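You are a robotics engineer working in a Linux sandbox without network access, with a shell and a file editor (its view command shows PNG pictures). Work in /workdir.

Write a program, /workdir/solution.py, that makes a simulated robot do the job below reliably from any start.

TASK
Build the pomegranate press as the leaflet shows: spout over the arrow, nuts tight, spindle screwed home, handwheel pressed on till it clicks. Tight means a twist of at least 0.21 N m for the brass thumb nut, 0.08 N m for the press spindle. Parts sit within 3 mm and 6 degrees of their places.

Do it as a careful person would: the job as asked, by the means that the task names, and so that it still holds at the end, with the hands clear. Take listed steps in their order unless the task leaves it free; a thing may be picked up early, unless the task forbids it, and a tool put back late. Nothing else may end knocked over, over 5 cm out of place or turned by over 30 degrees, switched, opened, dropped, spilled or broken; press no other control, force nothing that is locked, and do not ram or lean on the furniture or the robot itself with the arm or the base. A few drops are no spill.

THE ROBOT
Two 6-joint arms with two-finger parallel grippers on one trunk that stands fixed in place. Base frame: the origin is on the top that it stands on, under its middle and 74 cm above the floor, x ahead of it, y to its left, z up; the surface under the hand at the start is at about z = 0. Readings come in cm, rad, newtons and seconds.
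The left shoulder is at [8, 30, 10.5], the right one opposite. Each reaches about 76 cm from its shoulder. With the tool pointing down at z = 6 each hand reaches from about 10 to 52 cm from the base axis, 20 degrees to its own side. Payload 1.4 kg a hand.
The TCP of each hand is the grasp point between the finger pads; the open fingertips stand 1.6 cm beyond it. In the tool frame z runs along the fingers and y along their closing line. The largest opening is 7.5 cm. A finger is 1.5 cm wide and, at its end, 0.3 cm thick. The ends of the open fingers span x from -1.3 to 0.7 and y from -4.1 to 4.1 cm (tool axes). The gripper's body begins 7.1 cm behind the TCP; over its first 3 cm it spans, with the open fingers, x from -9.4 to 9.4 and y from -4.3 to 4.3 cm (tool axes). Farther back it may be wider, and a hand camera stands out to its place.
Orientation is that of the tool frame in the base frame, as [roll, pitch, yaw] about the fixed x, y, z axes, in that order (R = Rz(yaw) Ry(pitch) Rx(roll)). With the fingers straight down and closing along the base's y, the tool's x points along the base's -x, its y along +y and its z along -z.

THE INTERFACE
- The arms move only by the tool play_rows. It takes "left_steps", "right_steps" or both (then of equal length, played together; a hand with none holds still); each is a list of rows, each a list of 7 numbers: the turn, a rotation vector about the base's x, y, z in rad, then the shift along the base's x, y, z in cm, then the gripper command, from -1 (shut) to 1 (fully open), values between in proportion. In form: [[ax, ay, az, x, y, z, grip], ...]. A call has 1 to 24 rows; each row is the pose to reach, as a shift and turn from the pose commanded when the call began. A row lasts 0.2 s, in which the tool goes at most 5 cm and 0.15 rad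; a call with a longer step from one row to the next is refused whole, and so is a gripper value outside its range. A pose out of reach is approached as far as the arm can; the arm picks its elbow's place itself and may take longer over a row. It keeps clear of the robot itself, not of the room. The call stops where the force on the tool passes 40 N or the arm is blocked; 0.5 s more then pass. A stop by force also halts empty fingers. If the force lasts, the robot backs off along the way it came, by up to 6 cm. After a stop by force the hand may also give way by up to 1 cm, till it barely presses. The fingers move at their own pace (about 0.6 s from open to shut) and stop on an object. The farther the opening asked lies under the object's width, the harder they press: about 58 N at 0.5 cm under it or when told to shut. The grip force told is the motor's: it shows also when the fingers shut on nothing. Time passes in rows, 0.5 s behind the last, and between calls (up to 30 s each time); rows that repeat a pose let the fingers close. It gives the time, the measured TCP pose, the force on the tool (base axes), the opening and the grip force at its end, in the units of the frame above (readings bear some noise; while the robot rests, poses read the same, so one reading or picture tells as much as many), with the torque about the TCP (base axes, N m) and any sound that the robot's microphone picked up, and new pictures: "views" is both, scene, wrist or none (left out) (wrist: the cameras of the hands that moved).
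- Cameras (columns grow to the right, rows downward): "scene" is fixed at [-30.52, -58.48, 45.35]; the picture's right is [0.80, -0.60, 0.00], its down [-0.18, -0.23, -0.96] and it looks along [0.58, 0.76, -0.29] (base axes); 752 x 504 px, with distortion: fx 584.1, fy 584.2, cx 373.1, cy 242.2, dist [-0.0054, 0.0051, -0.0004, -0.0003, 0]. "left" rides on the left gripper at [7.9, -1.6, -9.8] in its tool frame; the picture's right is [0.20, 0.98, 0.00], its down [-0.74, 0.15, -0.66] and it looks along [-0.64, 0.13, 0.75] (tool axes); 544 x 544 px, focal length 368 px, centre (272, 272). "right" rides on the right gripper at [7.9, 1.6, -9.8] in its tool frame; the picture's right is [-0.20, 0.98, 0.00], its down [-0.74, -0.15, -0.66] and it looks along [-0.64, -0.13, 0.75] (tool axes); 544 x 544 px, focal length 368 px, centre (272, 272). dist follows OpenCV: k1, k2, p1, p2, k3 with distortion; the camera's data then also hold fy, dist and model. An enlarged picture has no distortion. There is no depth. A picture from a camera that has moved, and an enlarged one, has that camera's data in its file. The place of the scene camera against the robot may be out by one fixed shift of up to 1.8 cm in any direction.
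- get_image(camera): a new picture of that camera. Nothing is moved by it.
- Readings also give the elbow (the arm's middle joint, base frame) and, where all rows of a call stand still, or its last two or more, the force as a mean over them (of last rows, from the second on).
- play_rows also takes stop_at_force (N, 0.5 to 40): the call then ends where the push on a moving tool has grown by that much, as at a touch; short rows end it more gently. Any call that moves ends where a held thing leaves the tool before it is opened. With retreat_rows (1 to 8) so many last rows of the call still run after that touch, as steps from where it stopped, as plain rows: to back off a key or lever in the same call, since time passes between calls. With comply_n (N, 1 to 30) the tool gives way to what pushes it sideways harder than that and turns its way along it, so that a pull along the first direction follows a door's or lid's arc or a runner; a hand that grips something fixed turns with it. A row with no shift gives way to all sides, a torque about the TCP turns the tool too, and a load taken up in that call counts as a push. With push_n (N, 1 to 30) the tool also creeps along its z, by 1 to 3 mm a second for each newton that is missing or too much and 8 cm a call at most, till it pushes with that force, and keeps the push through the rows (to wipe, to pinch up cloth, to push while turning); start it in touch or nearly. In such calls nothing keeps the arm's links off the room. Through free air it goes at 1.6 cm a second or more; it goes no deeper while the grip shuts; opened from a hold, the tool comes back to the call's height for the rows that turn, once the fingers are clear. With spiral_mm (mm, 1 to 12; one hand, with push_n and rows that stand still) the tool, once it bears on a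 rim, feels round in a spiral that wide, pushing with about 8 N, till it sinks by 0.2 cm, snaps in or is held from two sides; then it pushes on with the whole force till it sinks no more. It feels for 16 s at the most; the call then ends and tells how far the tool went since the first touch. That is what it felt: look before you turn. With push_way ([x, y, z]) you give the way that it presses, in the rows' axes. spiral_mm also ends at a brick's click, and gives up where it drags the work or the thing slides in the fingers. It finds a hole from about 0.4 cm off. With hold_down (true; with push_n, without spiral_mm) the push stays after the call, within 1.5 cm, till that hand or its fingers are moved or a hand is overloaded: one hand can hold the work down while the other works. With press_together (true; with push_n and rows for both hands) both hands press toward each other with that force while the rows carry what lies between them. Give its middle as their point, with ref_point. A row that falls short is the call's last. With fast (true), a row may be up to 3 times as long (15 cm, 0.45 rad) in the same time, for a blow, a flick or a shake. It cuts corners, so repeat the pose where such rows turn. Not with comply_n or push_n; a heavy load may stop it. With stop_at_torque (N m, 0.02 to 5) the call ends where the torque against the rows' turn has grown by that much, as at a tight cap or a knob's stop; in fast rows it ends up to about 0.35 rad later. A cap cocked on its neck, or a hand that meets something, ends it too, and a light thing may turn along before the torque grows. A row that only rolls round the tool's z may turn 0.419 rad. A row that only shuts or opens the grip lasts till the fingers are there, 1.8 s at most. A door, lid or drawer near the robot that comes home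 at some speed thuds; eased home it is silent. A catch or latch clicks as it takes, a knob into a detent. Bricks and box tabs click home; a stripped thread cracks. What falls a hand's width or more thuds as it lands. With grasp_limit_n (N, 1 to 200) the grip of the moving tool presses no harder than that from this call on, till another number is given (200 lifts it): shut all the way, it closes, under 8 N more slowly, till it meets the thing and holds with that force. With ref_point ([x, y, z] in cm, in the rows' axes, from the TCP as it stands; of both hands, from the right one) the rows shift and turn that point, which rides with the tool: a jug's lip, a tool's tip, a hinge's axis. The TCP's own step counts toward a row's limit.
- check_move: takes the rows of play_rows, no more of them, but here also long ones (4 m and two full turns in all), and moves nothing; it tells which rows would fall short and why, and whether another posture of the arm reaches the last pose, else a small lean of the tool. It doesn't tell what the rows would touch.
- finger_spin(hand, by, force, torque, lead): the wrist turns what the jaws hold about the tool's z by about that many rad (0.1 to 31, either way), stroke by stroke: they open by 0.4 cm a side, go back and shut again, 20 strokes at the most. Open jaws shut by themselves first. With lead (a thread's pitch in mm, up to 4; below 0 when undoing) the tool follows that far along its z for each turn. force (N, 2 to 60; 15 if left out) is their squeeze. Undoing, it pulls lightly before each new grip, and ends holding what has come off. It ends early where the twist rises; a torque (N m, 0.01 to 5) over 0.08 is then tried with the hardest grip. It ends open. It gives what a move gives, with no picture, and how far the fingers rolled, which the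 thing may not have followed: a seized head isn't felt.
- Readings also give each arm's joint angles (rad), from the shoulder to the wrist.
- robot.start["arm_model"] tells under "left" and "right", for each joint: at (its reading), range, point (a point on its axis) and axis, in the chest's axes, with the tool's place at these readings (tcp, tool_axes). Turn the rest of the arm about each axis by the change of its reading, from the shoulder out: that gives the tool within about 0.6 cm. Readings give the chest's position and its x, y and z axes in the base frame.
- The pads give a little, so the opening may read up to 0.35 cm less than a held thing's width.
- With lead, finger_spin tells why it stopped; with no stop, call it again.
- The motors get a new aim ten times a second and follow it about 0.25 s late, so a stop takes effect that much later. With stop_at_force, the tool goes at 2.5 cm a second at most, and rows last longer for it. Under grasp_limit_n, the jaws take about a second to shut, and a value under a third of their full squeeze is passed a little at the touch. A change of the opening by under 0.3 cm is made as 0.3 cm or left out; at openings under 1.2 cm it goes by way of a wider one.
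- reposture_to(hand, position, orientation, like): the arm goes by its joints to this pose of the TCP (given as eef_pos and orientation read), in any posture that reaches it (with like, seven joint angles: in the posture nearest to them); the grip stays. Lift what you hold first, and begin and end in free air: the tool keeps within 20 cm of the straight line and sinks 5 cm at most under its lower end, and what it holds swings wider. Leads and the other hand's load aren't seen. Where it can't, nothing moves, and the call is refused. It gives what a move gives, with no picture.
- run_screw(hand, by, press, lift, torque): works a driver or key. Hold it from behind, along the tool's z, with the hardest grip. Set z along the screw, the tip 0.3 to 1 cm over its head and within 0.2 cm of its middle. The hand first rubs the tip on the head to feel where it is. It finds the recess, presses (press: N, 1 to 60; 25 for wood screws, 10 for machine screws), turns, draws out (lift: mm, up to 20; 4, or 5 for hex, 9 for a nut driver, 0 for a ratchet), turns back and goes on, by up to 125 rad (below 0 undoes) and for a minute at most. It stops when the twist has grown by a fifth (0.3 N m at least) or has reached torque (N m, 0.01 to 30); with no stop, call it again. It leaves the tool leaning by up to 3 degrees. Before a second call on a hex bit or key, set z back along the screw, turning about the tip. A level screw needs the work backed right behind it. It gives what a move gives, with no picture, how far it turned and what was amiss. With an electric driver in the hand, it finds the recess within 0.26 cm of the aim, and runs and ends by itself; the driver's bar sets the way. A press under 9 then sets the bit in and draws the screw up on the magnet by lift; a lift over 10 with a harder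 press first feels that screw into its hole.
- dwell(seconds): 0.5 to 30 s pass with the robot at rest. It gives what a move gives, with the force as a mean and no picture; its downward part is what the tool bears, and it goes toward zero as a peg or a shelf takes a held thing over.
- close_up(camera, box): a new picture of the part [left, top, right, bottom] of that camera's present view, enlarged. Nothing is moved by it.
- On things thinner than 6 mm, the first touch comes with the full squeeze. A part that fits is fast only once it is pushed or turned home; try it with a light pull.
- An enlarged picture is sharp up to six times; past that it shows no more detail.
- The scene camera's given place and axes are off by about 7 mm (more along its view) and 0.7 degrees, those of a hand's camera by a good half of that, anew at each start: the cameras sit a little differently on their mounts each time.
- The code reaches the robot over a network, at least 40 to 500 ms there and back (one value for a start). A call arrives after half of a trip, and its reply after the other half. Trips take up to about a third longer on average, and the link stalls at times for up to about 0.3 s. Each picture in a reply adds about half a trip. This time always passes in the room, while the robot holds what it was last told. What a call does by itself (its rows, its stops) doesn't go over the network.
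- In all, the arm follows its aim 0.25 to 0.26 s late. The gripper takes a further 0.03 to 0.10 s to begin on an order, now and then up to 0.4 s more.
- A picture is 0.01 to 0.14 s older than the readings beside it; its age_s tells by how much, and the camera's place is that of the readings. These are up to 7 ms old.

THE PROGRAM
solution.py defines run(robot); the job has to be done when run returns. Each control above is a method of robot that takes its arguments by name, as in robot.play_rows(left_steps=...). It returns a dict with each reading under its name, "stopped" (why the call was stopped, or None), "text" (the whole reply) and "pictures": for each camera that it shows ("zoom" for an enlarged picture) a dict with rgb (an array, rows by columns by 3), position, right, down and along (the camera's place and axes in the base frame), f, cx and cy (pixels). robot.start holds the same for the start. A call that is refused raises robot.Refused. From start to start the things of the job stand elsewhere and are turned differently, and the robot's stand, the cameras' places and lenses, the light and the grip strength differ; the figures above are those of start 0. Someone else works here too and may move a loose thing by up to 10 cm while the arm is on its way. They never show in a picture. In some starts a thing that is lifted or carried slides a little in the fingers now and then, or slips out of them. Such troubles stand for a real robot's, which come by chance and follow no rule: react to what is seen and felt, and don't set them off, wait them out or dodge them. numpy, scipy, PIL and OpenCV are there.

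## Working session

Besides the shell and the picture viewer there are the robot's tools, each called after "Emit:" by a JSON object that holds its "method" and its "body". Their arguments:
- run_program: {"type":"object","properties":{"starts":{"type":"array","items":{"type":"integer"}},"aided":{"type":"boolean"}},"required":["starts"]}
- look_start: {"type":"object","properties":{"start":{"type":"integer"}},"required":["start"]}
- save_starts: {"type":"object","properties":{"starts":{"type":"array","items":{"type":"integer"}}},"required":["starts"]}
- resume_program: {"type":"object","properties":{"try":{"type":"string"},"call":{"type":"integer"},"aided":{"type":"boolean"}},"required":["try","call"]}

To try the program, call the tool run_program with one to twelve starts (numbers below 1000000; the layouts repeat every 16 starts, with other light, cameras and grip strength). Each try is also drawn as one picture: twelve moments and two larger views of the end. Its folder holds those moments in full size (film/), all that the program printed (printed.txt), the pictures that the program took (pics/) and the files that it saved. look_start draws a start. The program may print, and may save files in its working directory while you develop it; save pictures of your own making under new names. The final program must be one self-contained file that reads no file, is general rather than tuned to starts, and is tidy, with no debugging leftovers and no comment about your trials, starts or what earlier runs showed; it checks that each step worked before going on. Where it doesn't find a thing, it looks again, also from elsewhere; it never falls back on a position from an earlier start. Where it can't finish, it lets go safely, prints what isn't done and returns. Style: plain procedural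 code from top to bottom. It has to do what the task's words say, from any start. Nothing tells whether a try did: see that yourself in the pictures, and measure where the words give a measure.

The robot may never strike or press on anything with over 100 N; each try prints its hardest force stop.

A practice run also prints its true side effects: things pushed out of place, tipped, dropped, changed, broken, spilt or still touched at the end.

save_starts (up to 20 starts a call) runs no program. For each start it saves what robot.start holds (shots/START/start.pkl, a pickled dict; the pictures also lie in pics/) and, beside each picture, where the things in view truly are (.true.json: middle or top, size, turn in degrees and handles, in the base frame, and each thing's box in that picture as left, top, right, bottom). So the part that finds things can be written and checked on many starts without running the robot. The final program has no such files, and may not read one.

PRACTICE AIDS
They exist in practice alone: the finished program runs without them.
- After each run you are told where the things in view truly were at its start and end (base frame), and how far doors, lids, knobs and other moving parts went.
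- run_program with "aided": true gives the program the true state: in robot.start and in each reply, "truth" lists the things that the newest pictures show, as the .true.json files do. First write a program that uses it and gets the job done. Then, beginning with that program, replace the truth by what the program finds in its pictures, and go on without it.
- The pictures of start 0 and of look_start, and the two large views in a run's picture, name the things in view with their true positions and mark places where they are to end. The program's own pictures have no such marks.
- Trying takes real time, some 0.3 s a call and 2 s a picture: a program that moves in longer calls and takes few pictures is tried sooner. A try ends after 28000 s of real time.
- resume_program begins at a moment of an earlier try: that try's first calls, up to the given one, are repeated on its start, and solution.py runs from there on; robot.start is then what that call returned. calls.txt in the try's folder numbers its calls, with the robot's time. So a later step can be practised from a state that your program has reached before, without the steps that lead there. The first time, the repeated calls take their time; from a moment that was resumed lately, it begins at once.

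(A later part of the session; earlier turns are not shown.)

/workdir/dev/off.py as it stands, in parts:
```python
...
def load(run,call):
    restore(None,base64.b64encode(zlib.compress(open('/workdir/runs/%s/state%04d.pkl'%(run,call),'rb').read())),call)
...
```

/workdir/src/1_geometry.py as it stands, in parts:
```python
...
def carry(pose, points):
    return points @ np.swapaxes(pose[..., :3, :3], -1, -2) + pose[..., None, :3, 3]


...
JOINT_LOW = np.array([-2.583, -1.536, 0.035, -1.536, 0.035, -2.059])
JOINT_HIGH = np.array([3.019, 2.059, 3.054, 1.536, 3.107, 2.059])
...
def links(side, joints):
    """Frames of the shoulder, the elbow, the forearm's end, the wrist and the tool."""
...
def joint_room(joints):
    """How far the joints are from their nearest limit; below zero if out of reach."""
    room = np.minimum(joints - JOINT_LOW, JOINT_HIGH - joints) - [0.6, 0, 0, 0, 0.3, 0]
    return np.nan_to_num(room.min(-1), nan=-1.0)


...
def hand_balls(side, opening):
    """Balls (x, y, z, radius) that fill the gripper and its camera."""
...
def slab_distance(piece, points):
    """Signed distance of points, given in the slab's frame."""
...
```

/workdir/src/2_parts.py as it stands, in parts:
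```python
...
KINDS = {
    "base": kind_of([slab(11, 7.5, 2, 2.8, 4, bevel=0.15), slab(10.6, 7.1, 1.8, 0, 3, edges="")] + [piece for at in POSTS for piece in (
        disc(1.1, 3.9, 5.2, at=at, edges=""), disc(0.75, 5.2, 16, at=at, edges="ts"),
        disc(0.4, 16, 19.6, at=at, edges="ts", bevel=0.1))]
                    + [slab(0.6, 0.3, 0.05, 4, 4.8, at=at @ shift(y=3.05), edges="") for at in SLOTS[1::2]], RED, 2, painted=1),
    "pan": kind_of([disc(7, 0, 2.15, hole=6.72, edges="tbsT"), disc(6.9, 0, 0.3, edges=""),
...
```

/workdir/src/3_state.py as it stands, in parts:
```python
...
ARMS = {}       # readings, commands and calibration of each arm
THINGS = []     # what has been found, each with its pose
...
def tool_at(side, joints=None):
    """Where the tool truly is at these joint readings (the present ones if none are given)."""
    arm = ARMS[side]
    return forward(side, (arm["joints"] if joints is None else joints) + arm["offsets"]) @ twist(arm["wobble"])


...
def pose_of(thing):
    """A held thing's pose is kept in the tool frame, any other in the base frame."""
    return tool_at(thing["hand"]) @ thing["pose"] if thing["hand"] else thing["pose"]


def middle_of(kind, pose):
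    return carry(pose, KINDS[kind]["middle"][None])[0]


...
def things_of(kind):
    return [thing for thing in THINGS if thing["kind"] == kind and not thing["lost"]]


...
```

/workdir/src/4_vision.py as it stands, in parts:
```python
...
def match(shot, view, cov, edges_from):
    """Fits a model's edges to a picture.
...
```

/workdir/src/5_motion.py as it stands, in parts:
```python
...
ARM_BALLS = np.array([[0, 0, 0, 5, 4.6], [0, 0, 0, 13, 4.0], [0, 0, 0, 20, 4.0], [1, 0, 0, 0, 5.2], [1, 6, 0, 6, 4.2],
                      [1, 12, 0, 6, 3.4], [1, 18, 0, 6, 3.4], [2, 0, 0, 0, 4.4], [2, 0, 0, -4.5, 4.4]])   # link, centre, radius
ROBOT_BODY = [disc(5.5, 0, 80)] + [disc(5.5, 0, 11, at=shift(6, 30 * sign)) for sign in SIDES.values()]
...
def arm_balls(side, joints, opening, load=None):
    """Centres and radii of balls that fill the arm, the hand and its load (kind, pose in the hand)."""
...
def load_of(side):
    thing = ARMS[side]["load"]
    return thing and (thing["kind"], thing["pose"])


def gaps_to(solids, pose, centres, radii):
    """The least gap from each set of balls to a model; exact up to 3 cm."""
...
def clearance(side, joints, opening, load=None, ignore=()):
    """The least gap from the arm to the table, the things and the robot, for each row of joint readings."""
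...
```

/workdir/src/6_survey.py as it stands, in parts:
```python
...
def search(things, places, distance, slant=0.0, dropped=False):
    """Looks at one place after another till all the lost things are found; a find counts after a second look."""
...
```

View /workdir/tmp/m.jpg

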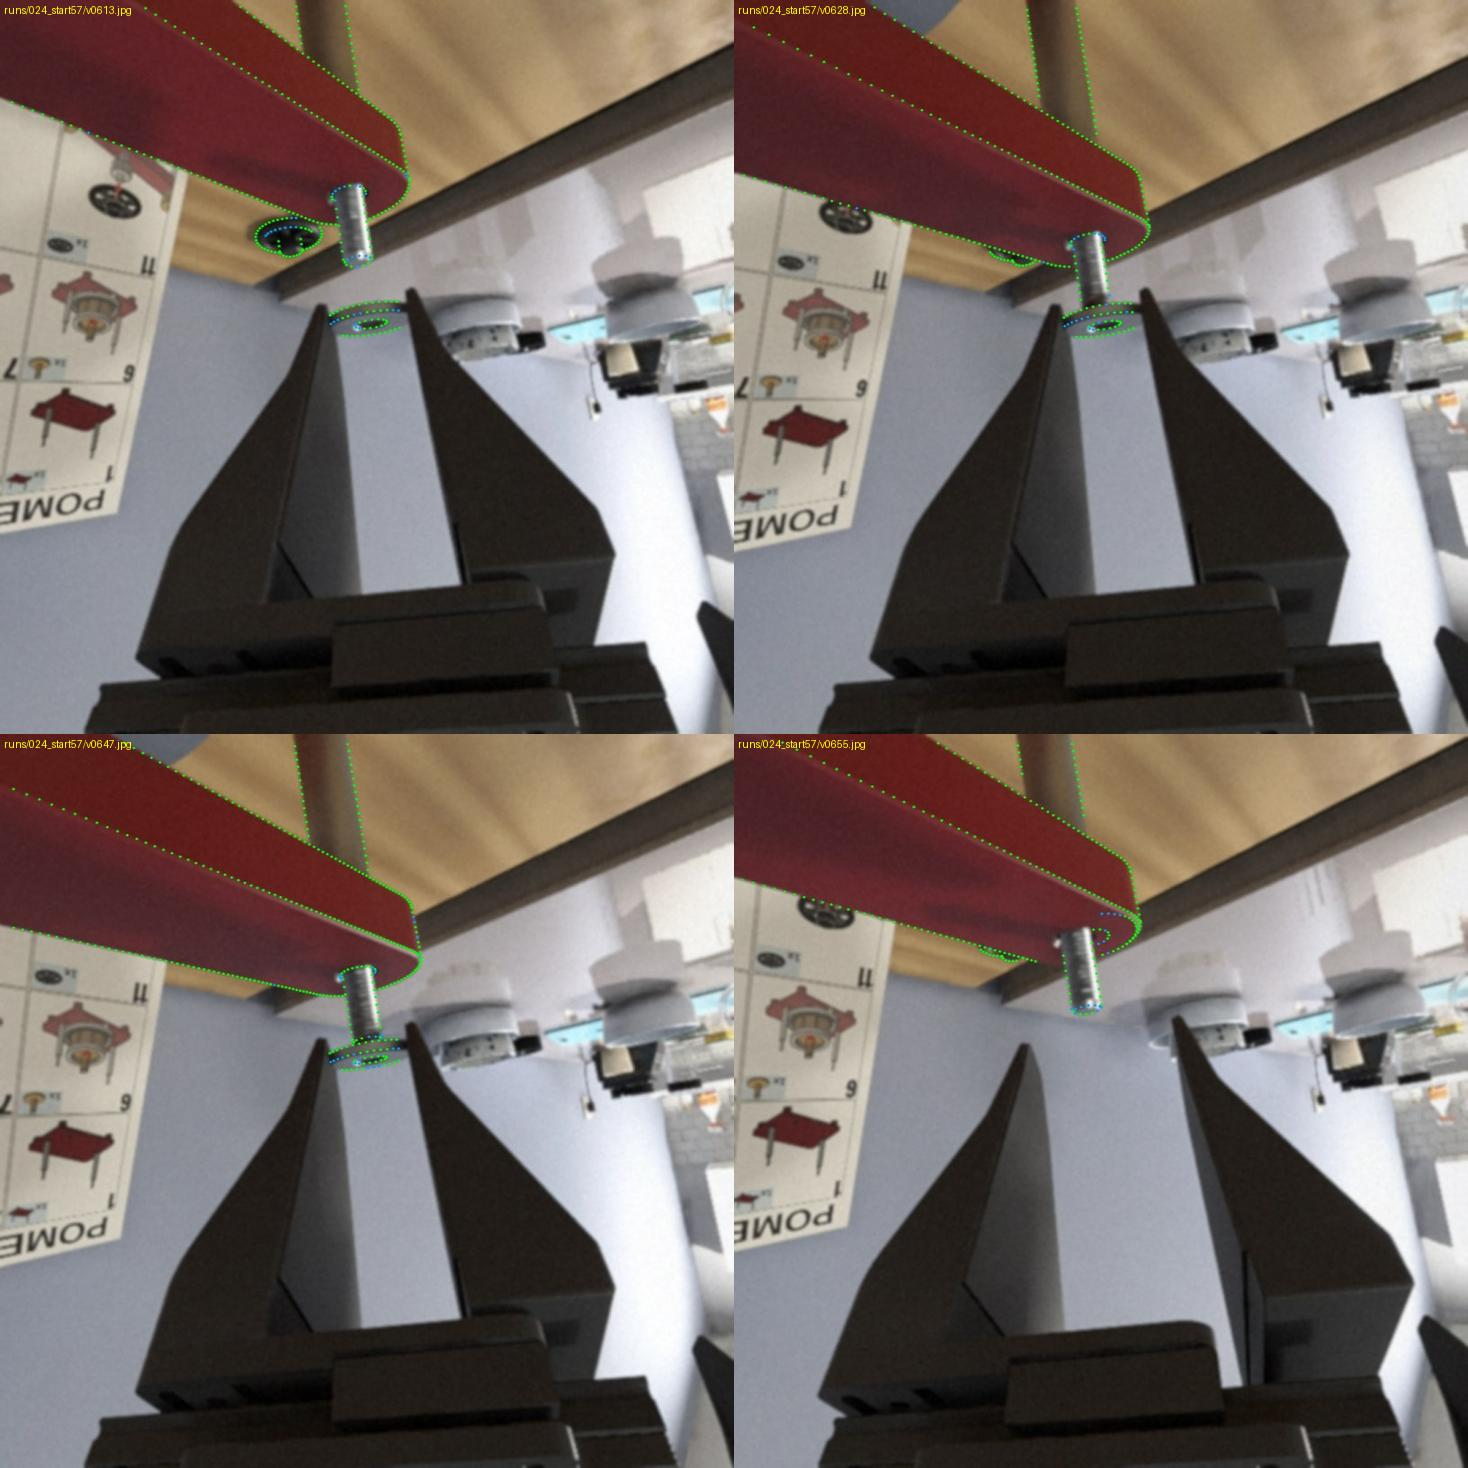

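```bash
cd /workdir && cat > tmp/st1.py <<'E'
import re,sys,glob
for d in sorted(glob.glob('runs/%s_start*'%sys.argv[1])):
    kind=None; out=[]
    for l in open(d+'/notes.txt'):
        m=re.match(r'(\d+): (.*)',l)
        if not m: continue
        n,t=m.groups()
        if t.startswith('plan '):
            p=t.split(); kind=p[1]; g=re.search(r'grasp \[(.*?)\]',t).group(1).split()
            cur=[d[-2:],n,kind,'LR'[int(p[2])],'pitch%4.0f'%(-float(g[1])*57.3),'' if t.endswith('False') else 'STOP']; out.append(cur); last=''
        elif kind and t.startswith('line up'): last=re.search(r'T\[.*?\]',t); last=last.group(0) if last else ''
        elif kind and t.startswith(('sink','spiral','feel')):
            e=re.findall(r'\[(.*?)\]',t)[1].split()
            cur.append('%s%s %s(%s)'%('| ' if last else '',last,t[:2],e[2])); last=''
        elif kind and t.startswith('TROUBLE'): cur.append('!!')
    for c in out:
        if c[2] in sys.argv[2:]: print(' '.join(c)[:230])
E
python tmp/st1.py 024 washer; python tmp/st1.py 024 nut; python tmp/st1.py 024 spindle wheel
```

```text
48 518 washer L pitch  20  | T[30.0, 37.3, 19.8] si(-0.03)  si(-0.08)  si(0.02)
48 556 washer L pitch  20  | T[30.1, 18.8, 19.8] si(0.07)  si(-0.27)  si(0.01)
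49 504 washer L pitch  20  | T[29.9, 37.1, 19.8] si(-0.05)  si(-0.21)  si(0.)
49 536 washer L pitch  20  | T[30.0, 18.8, 20.1] si(-0.04)  si(-0.29)  si(-0.01)
50 557 washer R pitch  40  | T[30.0, 17.3, 19.9] si(0.94)  sp(0.13)  si(0.06)  si(0.01)
50 591 washer R pitch  30  | T[30.0, -1.2, 19.9] si(-0.05)  si(-0.14)  si(0.)
51 485 washer L pitch  20  | T[30.0, 37.3, 20.2] si(-0.04)  si(-0.25)  si(-0.06)
51 514 washer L pitch  20  | T[30.0, 18.8, 20.0] si(-0.05)  si(-0.24)  si(0.02)
52 516 washer L pitch  30  | T[29.9, 37.1, 20.1] si(-0.1)  si(0.)  si(-0.03)
52 546 washer L pitch  30  | T[30.0, 18.7, 20.0] si(-0.04)  si(-0.17)  si(-0.07)
54 487 washer L pitch  20  | T[30.1, 37.2, 19.9] si(-0.)  si(0.03)  si(0.01)
54 516 washer L pitch  20  | T[30.0, 18.8, 19.9] si(0.05)  si(-0.15)  si(-0.06)
55 510 washer L pitch  20  | T[29.9, 37.3, 19.9] si(-0.15)  si(-0.1)  si(-0.01)
55 544 washer L pitch  30  | T[30.0, 18.6, 19.9] si(0.33)  sp(-0.03)  si(-0.05)
57 596 washer R pitch  40  | T[30.0, 17.5, 19.8] si(0.85)  sp(1.31) | T[30.2, 17.5, 19.7] si(0.95)  sp(0.15)  si(0.14)  si(0.74) !! !! !! !!
58 612 washer R pitch  40  | T[30.1, 17.1, 19.8] si(-0.32)  si(-0.03)  si(-0.02)
58 651 washer R pitch  30  | T[30.1, -1.2, 19.9] si(0.77)  sp(-0.21)  si(0.22)
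59 474 washer L pitch  20  | T[30.0, 37.3, 20.0] si(-0.02)  si(-0.2)  si(-0.01)
59 502 washer L pitch  20  | T[30.0, 18.8, 20.0] si(-0.04)  si(-0.21)  si(-0.12)
48 589 nut L pitch  30  | T[30.1, 37.2, 20.9] si(-0.02)  si(0.05)  si(0.)
48 838 nut L pitch  30  | T[30.0, 37.2, 18.9] si(-0.19)  si(0.04)  si(-0.04)
49 566 nut L pitch  30  | T[30.0, 37.1, 20.9] si(0.02)  si(-0.03)  si(0.)
49 714 nut L pitch  20  | T[29.8, 18.8, 21.0] si(-0.06)  si(-0.06)  si(-0.02)
50 622 nut L pitch -40  | T[30.0, 17.3, 21.0] si(-0.11)  si(-0.11)  si(0.02)
50 812 nut R pitch -30  | T[30.1, -1.2, 21.0] si(-0.11)  si(0.01)  si(-0.02)
51 548 nut L pitch  20  !!
51 558 nut L pitch -40  | T[30.0, 37.2, 21.1] si(-0.29)  si(-0.)
51 732 nut L pitch  30  | T[30.0, 37.2, 18.9] si(-0.03)  si(-0.04)  si(-0.02)
52 584 nut L pitch  30  | T[59.1, 1.3, 1.0] si(0.63)  sp(-0.05)  si(-0.01)
52 748 nut R pitch  40 STOP | T[34.0, 6.1, 1.9] si(-0.05)
52 796 nut L pitch  30  | T[30.0, 18.8, 21.0] si(-0.03)  si(0.03)  si(0.01)
54 360 nut L pitch  10 STOP | T[41.6, 5.6, 1.0] si(0.)
54 552 nut L pitch  30  | T[41.6, 5.6, 1.0] si(-0.01)  si(0.2)  si(0.03)
54 716 nut L pitch -40  !!
54 726 nut L pitch  30  | T[30.0, 18.8, 21.0] si(-0.19)  si(0.04)  si(-0.)
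55 587 nut L pitch  30  !! !!
55 613 nut L pitch -40  | T[30.0, 37.5, 21.3] si(0.61)  sp(-0.87)  si(0.23) !!
55 676 nut L pitch -90 STOP | T[14.3, 51.8, 2.0] si(0.14)
55 699 nut L pitch  50  | T[30.0, 37.2, 20.9] si(-0.04)  si(-0.02)  si(0.01)
55 855 nut L pitch  40  | T[30.0, 37.2, 18.9] si(0.07)  si(0.01)  si(0.)
58 682 nut R pitch  40  !! !! !! !!
59 533 nut L pitch  30  | T[48.4, 9.4, 1.0] si(-0.06)  si(0.08)  si(0.01)
59 765 nut L pitch  20  | T[30.0, 18.8, 21.0] si(-0.12)  si(-0.04)  si(0.03)
48 994 spindle R pitch -50 STOP  si(-0.05)
48 1023 spindle L pitch  50   si(0.56)  sp(0.12)  si(0.)  si(0.09)
48 1184 wheel L pitch  30   si(-0.09)  si(-0.01)  si(-0.01)
49 856 spindle L pitch -50   si(-0.02)  si(-0.09)  si(0.01)
49 1017 wheel L pitch  40   si(0.16)  si(0.02)  si(-0.02)
50 974 spindle R pitch  70  | T[29.8, 7.8, 21.3] si(0.21)  si(0.09)  si(0.09)
50 1133 wheel L pitch  30   si(0.53)  sp(0.04)  si(-0.03)  si(0.)
51 871 spindle L pitch -50   si(-0.)  si(-0.02)  si(0.01)
51 1025 wheel L pitch  40  !! !! !! !!
52 946 spindle R pitch -70 STOP  si(-0.05)
52 981 spindle L pitch  50   si(0.61)  sp(0.03)  si(-0.04)  si(0.07)
52 1144 wheel L pitch  40   si(0.32)  sp(0.28)  si(0.02)  si(0.04)
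54 897 spindle R pitch -40 STOP  si(-0.06)
54 936 spindle L pitch  50   si(0.13)  si(0.04)  si(0.01)
54 1096 wheel L pitch  40   si(-0.01)  si(-0.01)  si(-0.)
55 1025 spindle R pitch -80 STOP !!
55 1040 spindle L pitch -80 STOP !!
55 1059 spindle L pitch -80 STOP !!
55 1077 spindle L pitch -80 STOP !!
59 910 spindle L pitch 120 STOP  si(-0.06)
59 944 spindle L pitch  50   si(-0.16)  si(0.07)  si(-0.01)
59 1101 wheel L pitch  40   si(0.59)  sp(0.13)  si(0.04)  si(0.03)
```

```bash
cd /workdir && grep -hE "spiral" runs/024_start*/notes.txt | cut -c1-150; echo; awk -F: '$1>=682 && $1<=701' runs/024_start58/notes.txt | cut -c1-200 | sed 's/fits.*\(!\?nut[^ ]*\).*/fits \1/' | head -40; echo; awk -F: '$1>=296 && $1<=317' runs/024_start61/notes.txt | cut -c1-330 | sed 's/fits.*\(!\?stave[^ ]*\).*/fits \1/' | head -50
```

```text
1056: spiral [ 0.03 -1.63  0.  ] [ 0.15 -0.07  0.12]  F[-0.8, 2.9, -3.3] M[-0.18, 0.03, -0.12] w2.69
586: spiral [ 0.14 -4.31  0.  ] [-0.13 -0.1   0.13] T[30.0, 17.2, 18.4] y10.0 t3 F[-2.3, -2.9, -2.6] M[0.03, -0.02, 0.01] w2.13
1172: spiral [ 0.21 -2.21 -0.  ] [ 0.05 -0.03  0.04]  F[0.2, 0.7, -0.5] M[0.04, 0.04, -0.02] w2.24
613: spiral [ 1.67 -4.99  0.  ] [ 0.12  0.08 -0.05] T[59.1, 1.3, 1.0] y-140.0 t0 F[1.2, 1.2, 1.6] M[-0.26, -0.02, -0.04] w2.66
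1012: spiral [-0.28 -2.   -0.  ] [ 0.16 -0.04  0.03]  F[-0.2, -1.9, 0.7] M[0.04, 0.07, 0.03] w2.66
1176: spiral [ 1.28 -8.19  0.  ] [ 0.02 -0.12  0.28]  F[0.5, 2.5, 1.3] M[-0.04, -0.04, -0.08] w2.3
583: spiral [-0.84 -6.8  -0.  ] [ 0.05  0.03 -0.03] T[30.1, 18.8, 18.4] y-84.0 t6 F[-1.7, 1.9, -2.5] M[0.04, 0.05, 0.09] w2.11
646: spiral [2.5  3.19 0.  ] [-0.74  0.14 -0.87] T[30.9, 38.7, 19.0] y63.0 t87 F[0.5, -0.1, -1.3] M[-0.01, -0.04, 0.02] w1.95
631: spiral [  0.71 -10.45   0.  ] [0.08 0.34 1.31] T[30.0, 17.5, 19.8] y-7.0 t6 F[-0.7, -3.2, -1.8] M[0.01, -0.04, 0.06] w2.11
650: spiral [-0.19 -8.29 -0.  ] [ 1.41 -0.    0.15] T[30.8, 18.7, 18.5] y-8.0 t0 F[0.1, -0.6, -1.4] M[0.02, 0.0, -0.04] w2.11
678: spiral [ 0.37 -1.69  0.  ] [-0.03  0.1  -0.21] T[30.1, -1.2, 18.1] y-22.0 t1 F[0.2, 1.9, 1.0] M[0.0, 0.0, -0.02] w2.11
1128: spiral [ 1.03 -2.58  0.  ] [-0.07 -0.06  0.13]  F[-1.6, -0.3, -1.6] M[0.01, 0.04, -0.01] w2.3

682: fits base:0.90/117/1.7 bar:0.91/176/0.6 pan:0.78/24/0.4 floor:0.79/35/0.4 hoop:0.89/100/0.6 plung:0.94/31/0.5 stave:1.00/15/0.4 stave:0.90/10/0.1 stave:0.87/25/0.1 wheel:0.86/35/1.6 washe:0.89/53
682: RESULT washer [-0.07 -0.98  0.  ] [-0.06 -0.04  0.13] T[30.1, -1.3, 17.8] y-22.0 t0 
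682: DUMP state0682.pkl washer
682: plan nut 1 2.10 0.64 grasp [ 0.   -0.7   0.   -0.52  0.    1.7 ] False
685: fits nut:0.98/87/1.1
685:   settle [ 0.22 -0.6   0.69] 1.65 [ 0.1   0.12 -0.29  0.18  0.19  0.21] [0.24 0.62 0.59 0.5  0.31 0.42]
686:   settle [ 0.08  0.04 -0.01] 0.44 [ 0.2   0.06 -0.29  0.25  0.11  0.06] [0.25 0.59 0.59 0.49 0.31 0.4 ]
687: fits nut:0.96/88/1.4
687:   settle [0.1  0.01 0.32] 0.57 [ 0.2   0.06 -0.29  0.25  0.11  0.06] [0.25 0.59 0.59 0.49 0.31 0.4 ]
688:   settle [-0.04 -0.13 -0.1 ] 0.44 [ 0.1   0.03 -0.38  0.21  0.09  0.06] [0.24 0.58 0.55 0.49 0.32 0.4 ]
689:   settle [ 0.11 -0.01  0.14] 0.42 [ 0.3   0.07 -0.27  0.16  0.1   0.34] [0.1  0.57 0.5  0.5  0.32 0.24]
690:   settle [-0.01  0.13  0.02] 0.03 [ 0.3  -0.05 -0.19  0.2   0.09  0.34] [0.1  0.53 0.54 0.5  0.32 0.24]
691:   settle [0.01 0.15 1.86] 0.64 [ 0.36  0.13 -0.14  0.26  0.12  0.39] [0.11 0.42 0.55 0.53 0.3  0.26]
692:   settle [-0.01  0.07 -0.05] 0.58 [ 0.37  0.22 -0.26  0.44  0.14  0.23] [0.12 0.43 0.54 0.49 0.31 0.23]
693: fits nut:0.99/90/0.7
693:   settle [ 0.11  0.05 -0.03] 0.82 [ 0.37  0.22 -0.26  0.44  0.14  0.23] [0.12 0.43 0.54 0.49 0.31 0.23]
694:   settle [-0.03 -0.27 -0.02] 1.21 [ 0.19 -0.04 -0.16  0.01  0.06  0.07] [0.1  0.4  0.5  0.21 0.34 0.27]
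695:   settle [ 0.02 -0.02  0.05] 0.29 [ 0.1  -0.09 -0.13 -0.08 -0.02  0.  ] [0.14 0.42 0.51 0.24 0.36 0.3 ]
695: before grip [-0.    0.    0.    0.04  0.02  0.02]
698: fits nut:0.92/61/0.7
698: in hand [-0.   -0.    0.    0.08  0.    0.03] 2.55
701: fits nut:0.94/61/1.8
701:   settle [-0.66  0.26 -0.06] 1.86 [-0.08 -0.73  0.78 -1.13  0.07 -0.17] [0.15 0.34 0.47 0.19 0.36 0.31]
701: TROUBLE a straight move is out of reach T[29.4, 17.5, 22.2] y-52.0 t2 
701: DUMP state0701.pkl trouble
701: TROUBLE a straight move is out of reach T[29.4, 17.5, 22.2] y-52.0 t2 
701: DUMP state0701.pkl trouble
701: TROUBLE a straight move is out of reach T[29.4, 17.5, 22.2] y-52.0 t2 
701: DUMP state0701.pkl trouble
701: TROUBLE a straight move is out of reach T[29.4, 17.5, 22.2] y-52.0 t2 
701: DUMP state0701.pkl trouble
701: DUMP state0701.pkl end

296: fits stave:0.94/62/0.8
296: line up [-0.14  0.05  0.16] [-0.02  0.02 -0.02] T[30.4, 23.5, 10.2] y4.0 t1
297: sink 0.10 [-0.12  0.04 -0.06] [-0.02 -0.01 -0.16] T[30.4, 23.5, 9.0] y4.0 t1 F[3.2, -0.8, 1.2] M[-0.03, 0.07, 0.04] w0.7
298: sink 0.30 [ 0.02 -0.37 -0.06] [-0.02 -0.02 -0.03] T[30.4, 23.5, 8.6] y4.0 t0 F[2.3, -0.5, 3.8] M[-0.01, 0.08, -0.01] w0.7
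299: sink 0 [-0.1  -0.25  0.16] [-0.    0.05  0.01] T[30.4, 23.5, 8.6] y4.0 t0 F[-1.6, -1.2, -0.2] M[0.0, -0.01, 0.05] w0.7
302: fits stave:0.96/54/0.7
302: RESULT stave [-0.33 -0.27 -0.43] [-0.05 -0.09  0.01] T[30.4, 23.4, 8.6] y4.0 t0 T[30.1, 27.9, 5.3] y139.0 t0
302: DUMP state0302.pkl stave
302: plan stave 0 5.83 4.86 grasp [ 0.   -0.35  0.   -0.36  0.    7.2 ] False
305: fits stave:0.93/75/0.4
305:   settle [-0.05 -0.04  1.37] 1.41 [ 0.02  0.28 -0.18  0.1  -0.07  0.19] [0.29 0.44 0.51 0.4  0.4  0.44]
306:   settle [-0.02  0.02  0.03] 0.50 [ 0.04  0.07 -0.07  0.01 -0.08  0.06] [0.28 0.32 0.52 0.4  0.4  0.45]
307: fits stave:0.98/69/0.8
307:   settle [-0.04 -0.04  0.33] 0.40 [ 0.04  0.07 -0.07  0.01 -0.08  0.06] [0.28 0.32 0.52 0.4  0.4  0.45]
308:   settle [0.04 0.01 0.  ] 0.20 [ 0.25  0.05 -0.07 -0.02  0.02  0.35] [0.21 0.32 0.52 0.4  0.39 0.44]
308:   settle [0.04 0.01 1.7 ] 0.20 [ 0.25  0.05 -0.07 -0.02  0.02  0.35] [0.21 0.32 0.52 0.4  0.39 0.44]
309: SAYS left hand out of reach, approached as far as the arm can row 5 (row 5: the arm would meet the robot's body; short by 0.4 cm and 0.0 rad)
309: TROUBLE the arm was stopped on its way T[13.4, 23.3, 4.3] y-96.0 t0 
309: DUMP state0309.pkl trouble
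309: plan stave 0 5.91 4.78 grasp [ 0.   -0.35  0.   -0.36  0.    7.2 ] False
312: fits stave:0.94/69/0.2
312:   settle [-0.08 -0.02  1.39] 0.31 [ 0.4   0.04 -0.19  0.    0.06  0.33] [0.23 0.32 0.58 0.41 0.41 0.44]
313:   settle [-0.03  0.    0.05] 0.40 [ 0.28  0.03 -0.12 -0.02 -0.03 -0.03] [0.27 0.32 0.61 0.42 0.4  0.46]
314: fits stave:0.98/69/0.8
314:   settle [-0.04 -0.06  0.34] 0.34 [ 0.28  0.03 -0.12 -0.02 -0.03 -0.03] [0.27 0.32 0.61 0.42 0.4  0.46]
315:   settle [-0.03 -0.08  0.07] 0.22 [ 0.05 -0.01 -0.06 -0.01 -0.06 -0.19] [0.32 0.33 0.63 0.42 0.42 0.46]
315:   settle [-0.03 -0.08  1.77] 0.22 [ 0.05 -0.01 -0.06 -0.01 -0.06 -0.19] [0.32 0.33 0.63 0.42 0.42 0.46]
316: SAYS left hand out of reach, approached as far as the arm can row 5 (row 5: the arm would meet the robot's body; short by 0.4 cm and 0.0 rad)
316: TROUBLE the arm was stopped on its way T[13.4, 23.3, 4.3] y-96.0 t0 
316: DUMP state0316.pkl trouble
316: plan stave 0 5.96 4.79 grasp [ 0.   -0.35  0.   -0.36  0.    7.2 ] False
```

```bash
cd /workdir && cat > tmp/s14.py <<'E'
exec(open('/workdir/dev/off.py').read())
load('024_start61',309)
side='left'; j=ARMS[side]['joints']; print(j, tool_at(side), ARMS[side]['opening'])
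c,r=arm_balls(side,j[None],ARMS[side]['opening'])
n=len(ARM_BALLS)
for k in range(n):
    g=norm(c[0,n:]-c[0,k],axis=1)-r[n:]-r[k]; print('armball',k,c[0,k],g.min(),hand_balls(side,round(ARMS[side]['opening'],1))[g.argmin()])
for p in ROBOT_BODY:
    g=slab_distance(p,carry(inv(p['at']),c[0]))-r; i=g[1:].argmin()+1; print(p['at'][:3,3],g[i],i,c[0,i],r[i]); i=g[n:].argmin()+n; print('   hand',g[i],hand_balls(side,round(ARMS[side]['opening'],1))[i-n])
for t in things_of('stave'): print(t['placed'],middle_of('stave',t['pose']))
load('024_start58',701)
side='right'; j=ARMS[side]['joints']; print(j, joint_room(j), tool_at(side), JOINT_LOW,JOINT_HIGH)
th=ARMS[side]['load']; print(pose_of(th))
E
python tmp/s14.py; grep -h "out of reach" runs/0*/notes.txt | grep SAYS | cut -c1-220 | sed 's/^[0-9]*: //' | sort | uniq -c | sort -rn | head -30
```

```text
[ 0.65 -0.86  2.46  1.3   1.27 -0.97] [[ 0.08  1.   -0.04 11.81]
 [ 0.94 -0.09 -0.34 23.65]
 [-0.35 -0.01 -0.94  8.24]
 [ 0.    0.    0.    1.  ]] 1.58
armball 0 [ 4.57 31.07 13.76] 0.9883473966555769 [-0.8 -2.8 -8.3  1.8]
armball 1 [-0.3  34.69 18.98] 6.014374603765582 [  8.6   -1.72 -10.6    2.1 ]
armball 2 [-4.55 37.86 23.55] 11.86516610955663 [  8.6   -1.72 -10.6    2.1 ]
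armball 3 [-8.44 40.75 27.73] 16.56234550126078 [  8.6   -1.72 -10.6    2.1 ]
armball 4 [-3.42 37.02 33.46] 13.228679457957224 [ -4.4   0.  -16.6   3.7]
armball 5 [ 1.38 33.44 33.2 ] 8.53124987560854 [ -4.4   0.  -16.6   3.7]
armball 6 [ 6.19 29.86 32.93] 3.588818910914364 [ -4.4   0.  -16.6   3.7]
armball 7 [11.4  25.98 32.65] -0.712490282015656 [ -4.4   0.  -16.6   3.7]
armball 8 [12.01 25.52 28.22] -5.203769336400489 [ -4.4   0.  -16.6   3.7]
[0. 0. 0.] 14.025691238465004 119 [ 8.74 19.45 18.75] 1.8
   hand 14.025691238465004 [-7.8 -2.8 -8.3  1.8]
[ 6. 30.  0.] 0.5160755286545148 98 [10.41 25.03 11.52] 0.753179190751445
   hand 0.5160755286545148 [ 0.04 -1.55 -3.5   0.75]
[  6. -30.   0.] 42.771850704272985 114 [ 9.39 19.11 16.5 ] 1.3
   hand 42.771850704272985 [-7.3 -2.1 -6.1  1.3]
True [31.76 25.23  8.59]
True [25.08 30.94  8.62]
True [24.08 27.71  8.63]
True [28.75 23.64  8.68]
True [25.62 24.75  8.61]
False [11.39 18.83  4.36]
True [32.82 28.43  8.57]
False [11.77 23.35  4.35]
[1.12 0.77 0.38 1.28 1.6  0.09] 0.2550000000000001 [[-0.4  -0.86  0.32 29.94]
 [-0.66  0.52  0.54 16.31]
 [-0.63  0.   -0.78 23.11]
 [ 0.    0.    0.    1.  ]] [-2.58 -1.54  0.04 -1.54  0.04 -2.06] [3.02 2.06 3.05 1.54 3.11 2.06]
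[[ 0.52 -0.86  0.02 30.15]
 [ 0.86  0.52  0.03 16.68]
 [-0.03  0.    1.   21.31]
 [ 0.    0.    0.    1.  ]]
      3 SAYS left hand out of reach, approached as far as the arm can row 5 (row 5: the arm would meet the robot's body; short by 0.4 cm and 0.0 rad)
      1 SAYS left hand out of reach, approached as far as the arm can row 5 (row 5: the arm would meet the robot's body; short by 0.5 cm and 0.0 rad)
      1 SAYS left hand out of reach, approached as far as the arm can row 20 (row 20: joint 4 at its end (1 is at the shoulder); short by 0.2 cm and 0.07 rad)
```

```bash
cd /workdir && awk -F: '$1>=1025' runs/024_start51/notes.txt | cut -c1-240 | sed 's/fits.*\(!\?wheel[^ ]*\).*/fits \1/' | head -70; tail -25 runs/024_start51/calls.txt | cut -c1-200; grep THINGS runs/024_start51/notes.txt
```

```text
1025: fits wheel:0.96/51/1.2
1025: RESULT spindle [1.2  0.89 0.  ] [0.02 0.04 0.01]  T[30.1, 28.1, 16.8] y90.0 t0
1025: DUMP state1025.pkl spindle
1025: plan wheel 0 2.32 1.35 grasp [ 0.   -0.7   0.   -0.62  0.    2.34] False
1028: fits wheel:0.95/152/1.1
1028:   settle [0.26 0.03 1.54] 1.07 [-0.08  0.79 -0.78  0.51  0.05 -0.12] [0.26 0.41 0.45 0.33 0.49 0.32]
1029:   settle [-0.   -0.04 -0.04] 0.33 [-0.15  0.75 -0.75  0.46 -0.05  0.  ] [0.25 0.41 0.45 0.33 0.44 0.31]
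1030: fits wheel:0.94/154/1.3
1030:   settle [-0.05  0.13  0.28] 0.40 [-0.15  0.75 -0.75  0.46 -0.05  0.  ] [0.25 0.41 0.45 0.33 0.44 0.31]
1031:   settle [ 0.12 -0.09  0.23] 0.26 [-0.19  0.7  -0.45  0.22  0.04 -0.  ] [0.23 0.44 0.47 0.35 0.4  0.31]
1032:   settle [-0.    0.23  0.13] 0.40 [-0.14  0.63 -0.2   0.09 -0.05 -0.04] [0.22 0.49 0.49 0.35 0.36 0.29]
1033:   settle [0.14 0.02 0.  ] 0.30 [-0.14  0.58 -0.12  0.16  0.   -0.08] [0.22 0.51 0.49 0.35 0.33 0.3 ]
1034:   settle [-0.   -0.01  1.61] 0.14 [-0.15  0.56 -0.14  0.18 -0.05 -0.09] [0.21 0.51 0.49 0.36 0.32 0.3 ]
1035:   settle [-0.11 -0.03 -0.1 ] 0.51 [-0.13  0.46  0.05 -0.11  0.01 -0.  ] [0.21 0.48 0.5  0.43 0.31 0.28]
1036:   settle [-0.11 -0.08 -0.48] 0.27 [-0.13  0.44 -0.32  0.16  0.   -0.07] [0.21 0.48 0.48 0.38 0.31 0.26]
1037:   settle [ 0.04 -0.12 -0.05] 0.20 [-0.17  0.39 -0.21  0.04  0.01 -0.11] [0.21 0.5  0.4  0.32 0.31 0.27]
1039: fits wheel:0.92/179/2.4
1039:   settle [ 0.1   0.13 -0.04] 0.11 [-0.11  0.36 -0.16  0.09  0.04 -0.11] [0.17 0.5  0.43 0.3  0.31 0.27]
1040:   settle [ 0.09 -0.01 -0.15] 0.07 [-0.14  0.26 -0.07  0.08  0.01 -0.12] [0.17 0.52 0.45 0.31 0.3  0.27]
1041:   settle [ 0.01  0.04 -0.26] 0.17 [-0.12  0.15 -0.03  0.09  0.02 -0.12] [0.17 0.53 0.46 0.3  0.3  0.27]
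1042:   settle [ 0.01  0.03 -0.25] 0.17 [-0.12  0.05  0.    0.11  0.02 -0.13] [0.17 0.54 0.47 0.3  0.3  0.27]
1043: before grip [ 0.   -0.01 -0.   -0.43 -0.01 -0.3 ]
1046: fits wheel:0.87/159/4.0
1046: in hand [-0.   -0.    0.   -0.14 -0.   -0.28] 2.31
1047: TROUBLE the wheel sits badly in the hand  
1047: DUMP state1047.pkl trouble
1048: TROUBLE there is no room to put the wheel down  
1048: DUMP state1048.pkl trouble
1049: TROUBLE there is no room to put the wheel down  
1049: DUMP state1049.pkl trouble
1050: TROUBLE there is no room to put the wheel down  
1050: DUMP state1050.pkl trouble
1051: SAYS the left forearm leant on something, up to 29 N 
1052: SAYS the left forearm leant on something, up to 24 N 
1053: SAYS the left forearm leant on something, up to 11 N 
1053: DUMP state1053.pkl end
1029 1974.0 s play_rows
1030 1974.1 s get_image
1031 1975.2 s play_rows
1032 1976.1 s play_rows
1033 1976.9 s play_rows
1034 1977.7 s play_rows
1035 1979.6 s play_rows
1036 1980.4 s play_rows
1037 1981.5 s play_rows
1038 1982.4 s play_rows
1039 1982.5 s get_image
1040 1983.5 s play_rows
1041 1984.4 s play_rows
1042 1985.2 s play_rows
1043 1986.1 s play_rows
1044 1987.5 s play_rows
1045 1989.5 s play_rows
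1046 1989.7 s get_image
1047 1990.7 s play_rows
1048 1992.6 s play_rows
1049 1994.5 s play_rows
1050 1996.3 s play_rows
1051 1998.2 s play_rows
1052 2000.1 s play_rows
1053 2001.9 s play_rows
55: THINGS base 29.2 28.3 10.0 a-89; leaflet 61.1 28.7 14.0 a-89; housing 42.3 -23.0 4.7 a-89; rack 16.8 5.0 1.0 a71; bar 46.0 29.0 0.8 a86; pan 26.6 52.5 1.1 a-109; floor 43.9 49.1 0.8 a1; hoop 33.3 8.3 1.1 a0; block 40.1 -4.6 1.3 a1; plunger 44.7 62.4 4.2 a0; wheel 59.4 58.7 1.1 a0; nut 30.6 -12.4 0.6 a0; nut 52.4 -2.4 0.7 a0; spindle 48.2 12.3 1.1 a-129 L pics 25
```

View /workdir/runs/024_start51/film.png

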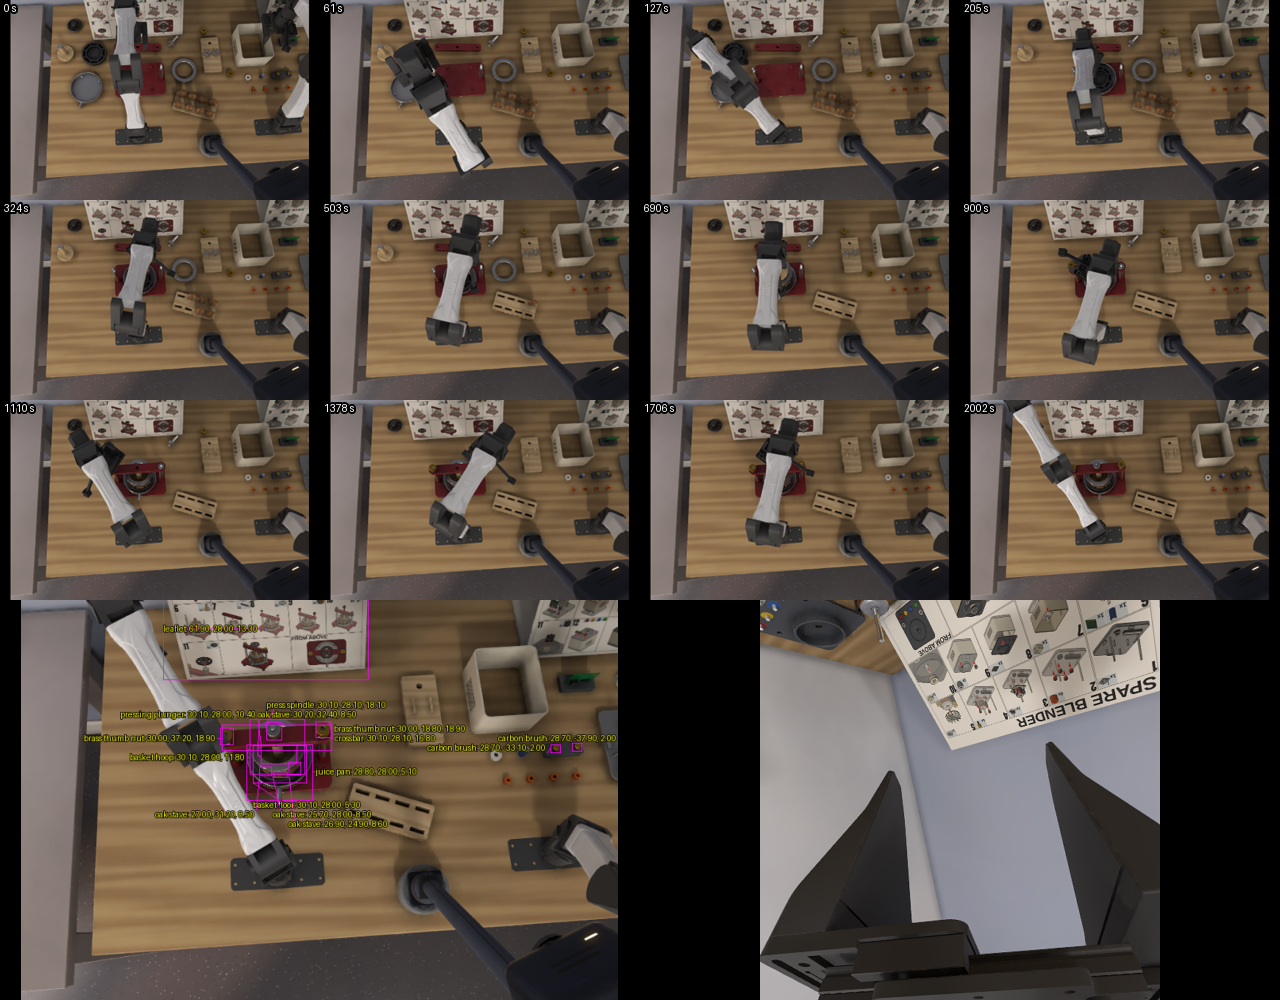

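```bash
cd /workdir && cat > tmp/s14.py <<'E'
exec(open('/workdir/dev/off.py').read())
for c in (1047,1048,1049,1050,1053):
    load('024_start51',c)
    side='left'; j=ARMS[side]['joints']; print(c, j, tool_at(side)[:3,3], clearance(side,j,2.3,load_of(side)))
    cen,r=arm_balls(side,j[None],2.3,load_of(side))
    for t in THINGS:
        if t['hand']: continue
        g=np.array([gaps_to(KINDS[t['kind']]['solids'],t['pose'],cen[:,k:k+1],r[k:k+1])[0] for k in range(len(r))])
        if g.min()<2.5: print('   ',t['kind'],g.min(),g.argmin(),cen[0,g.argmin()])
E
python tmp/s14.py; python - <<'E'
import pickle
d=pickle.load(open('/workdir/runs/024_start51/log.pkl','rb'))
for e in d['log'][-8:]:
    r=e['r']; print(r.get('left_eef_pos'),r.get('left_elbow'),r.get('left_joint angles'),r.get('left_force'))
E
```

```text
1047 [-0.47  0.9   0.93  0.58  1.61  0.03] [58.68 58.46  4.55] [2.2]
    leaflet 2.461792375766797 128 [56.05 53.67 11.44]
    nut 2.2037878472999175 3 [26.11 40.73 26.77]
1048 [-0.47  0.9   0.88  0.64  1.61  0.03] [58.59 58.43  6.22] [2.31]
    nut 2.3136201518537787 3 [26.03 40.68 26.88]
1049 [-0.47  0.91  0.78  0.72  1.61  0.03] [58.65 58.44  8.22] [2.08]
    nut 2.0818679445002832 3 [26.2  40.76 26.65]
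1050 [-0.47  0.94  0.63  0.83  1.61  0.03] [58.77 58.5  10.22] [1.35]
    base 2.1628684933940994 3 [26.71 41.03 25.87]
    nut 1.345926693484432 3 [26.71 41.03 25.87]
1053 [-0.48  0.88  0.43  0.96  1.62  0.03] [58.08 58.64 19.74] [2.72]
None None None None
[59.76, 58.15, 5.42] [26.19, 40.29, 26.89] [-0.473, 0.901, 0.0, 0.935, 0.574, 1.613, 0.026] [4.3, 2.3, -0.7]
[59.66, 58.12, 7.09] [26.19, 40.28, 26.99] [-0.473, 0.897, 0.0, 0.874, 0.639, 1.613, 0.026] [-1.2, -0.1, -1.7]
[59.71, 58.12, 9.09] [26.28, 40.41, 26.69] [-0.473, 0.908, 0.0, 0.777, 0.724, 1.613, 0.026] [-0.2, 0.4, -0.4]
[59.82, 58.17, 11.1] [26.81, 40.6, 26.01] [-0.473, 0.944, 0.0, 0.63, 0.833, 1.613, 0.026] [-7.7, -3.8, -3.0]
[59.47, 58.2, 16.4] [26.69, 40.59, 26.2] [-0.475, 0.935, 0.0, 0.461, 0.948, 1.614, 0.026] [-19.4, -10.1, -4.7]
[58.97, 58.14, 19.61] [26.42, 40.51, 26.6] [-0.478, 0.915, 0.0, 0.387, 0.997, 1.616, 0.026] [-11.6, -5.6, -3.2]
[59.0, 58.26, 20.71] [25.9, 40.28, 27.3] [-0.478, 0.883, 0.0, 0.424, 0.96, 1.621, 0.026] [4.6, 3.5, 1.3]
```

```bash
cd /workdir && cat > tmp/ab.py <<'E'
exec(open('/workdir/dev/off.py').read())
ims=[]
for s,side in [(int(a[:-1]),{'l':'left','r':'right'}[a[-1]]) for a in sys.argv[1:]]:
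    d=pickle.load(open(f'shots/{s}/start.pkl','rb')); p=d['pictures']['scene']; K=3
    im=cv2.resize(p['rgb'][...,::-1],None,fx=K,fy=K,interpolation=cv2.INTER_CUBIC)
    q=np.delete(d[side+'_joint angles'],2); fr=links(side,q); P=[]
    for b in ARM_BALLS:
        c=carry(fr[int(b[0])],b[None,1:4])[0]-p['position']; z=c@p['along']
        u,v=(c@p['right']/z*p['f']+p['cx'])*K,(c@p['down']/z*p['f']+p['cy'])*K; P.append((u,v))
        cv2.circle(im,(int(u),int(v)),int(b[4]/z*p['f']*K),(0,255,0),1); cv2.circle(im,(int(u),int(v)),2,(0,0,255),-1)
    u,v=np.mean(P,0).astype(int); im=np.pad(im,((500,500),(500,500),(0,0)))[v+500-480:v+500+480,u+500-480:u+500+480]
    ims.append(cv2.resize(im,(700,700))); print(s,p['position'])
cv2.imwrite('tmp/m.jpg',np.vstack([np.hstack(ims[i:i+2]) for i in range(0,len(ims),2)]))
E
python tmp/ab.py 0l 0r 5l 13r
```

```text
0 [-30.52 -58.48  45.35]
0 [-30.52 -58.48  45.35]
5 [-29.89 -69.79 103.91]
13 [-19.34 -52.94  71.61]
```

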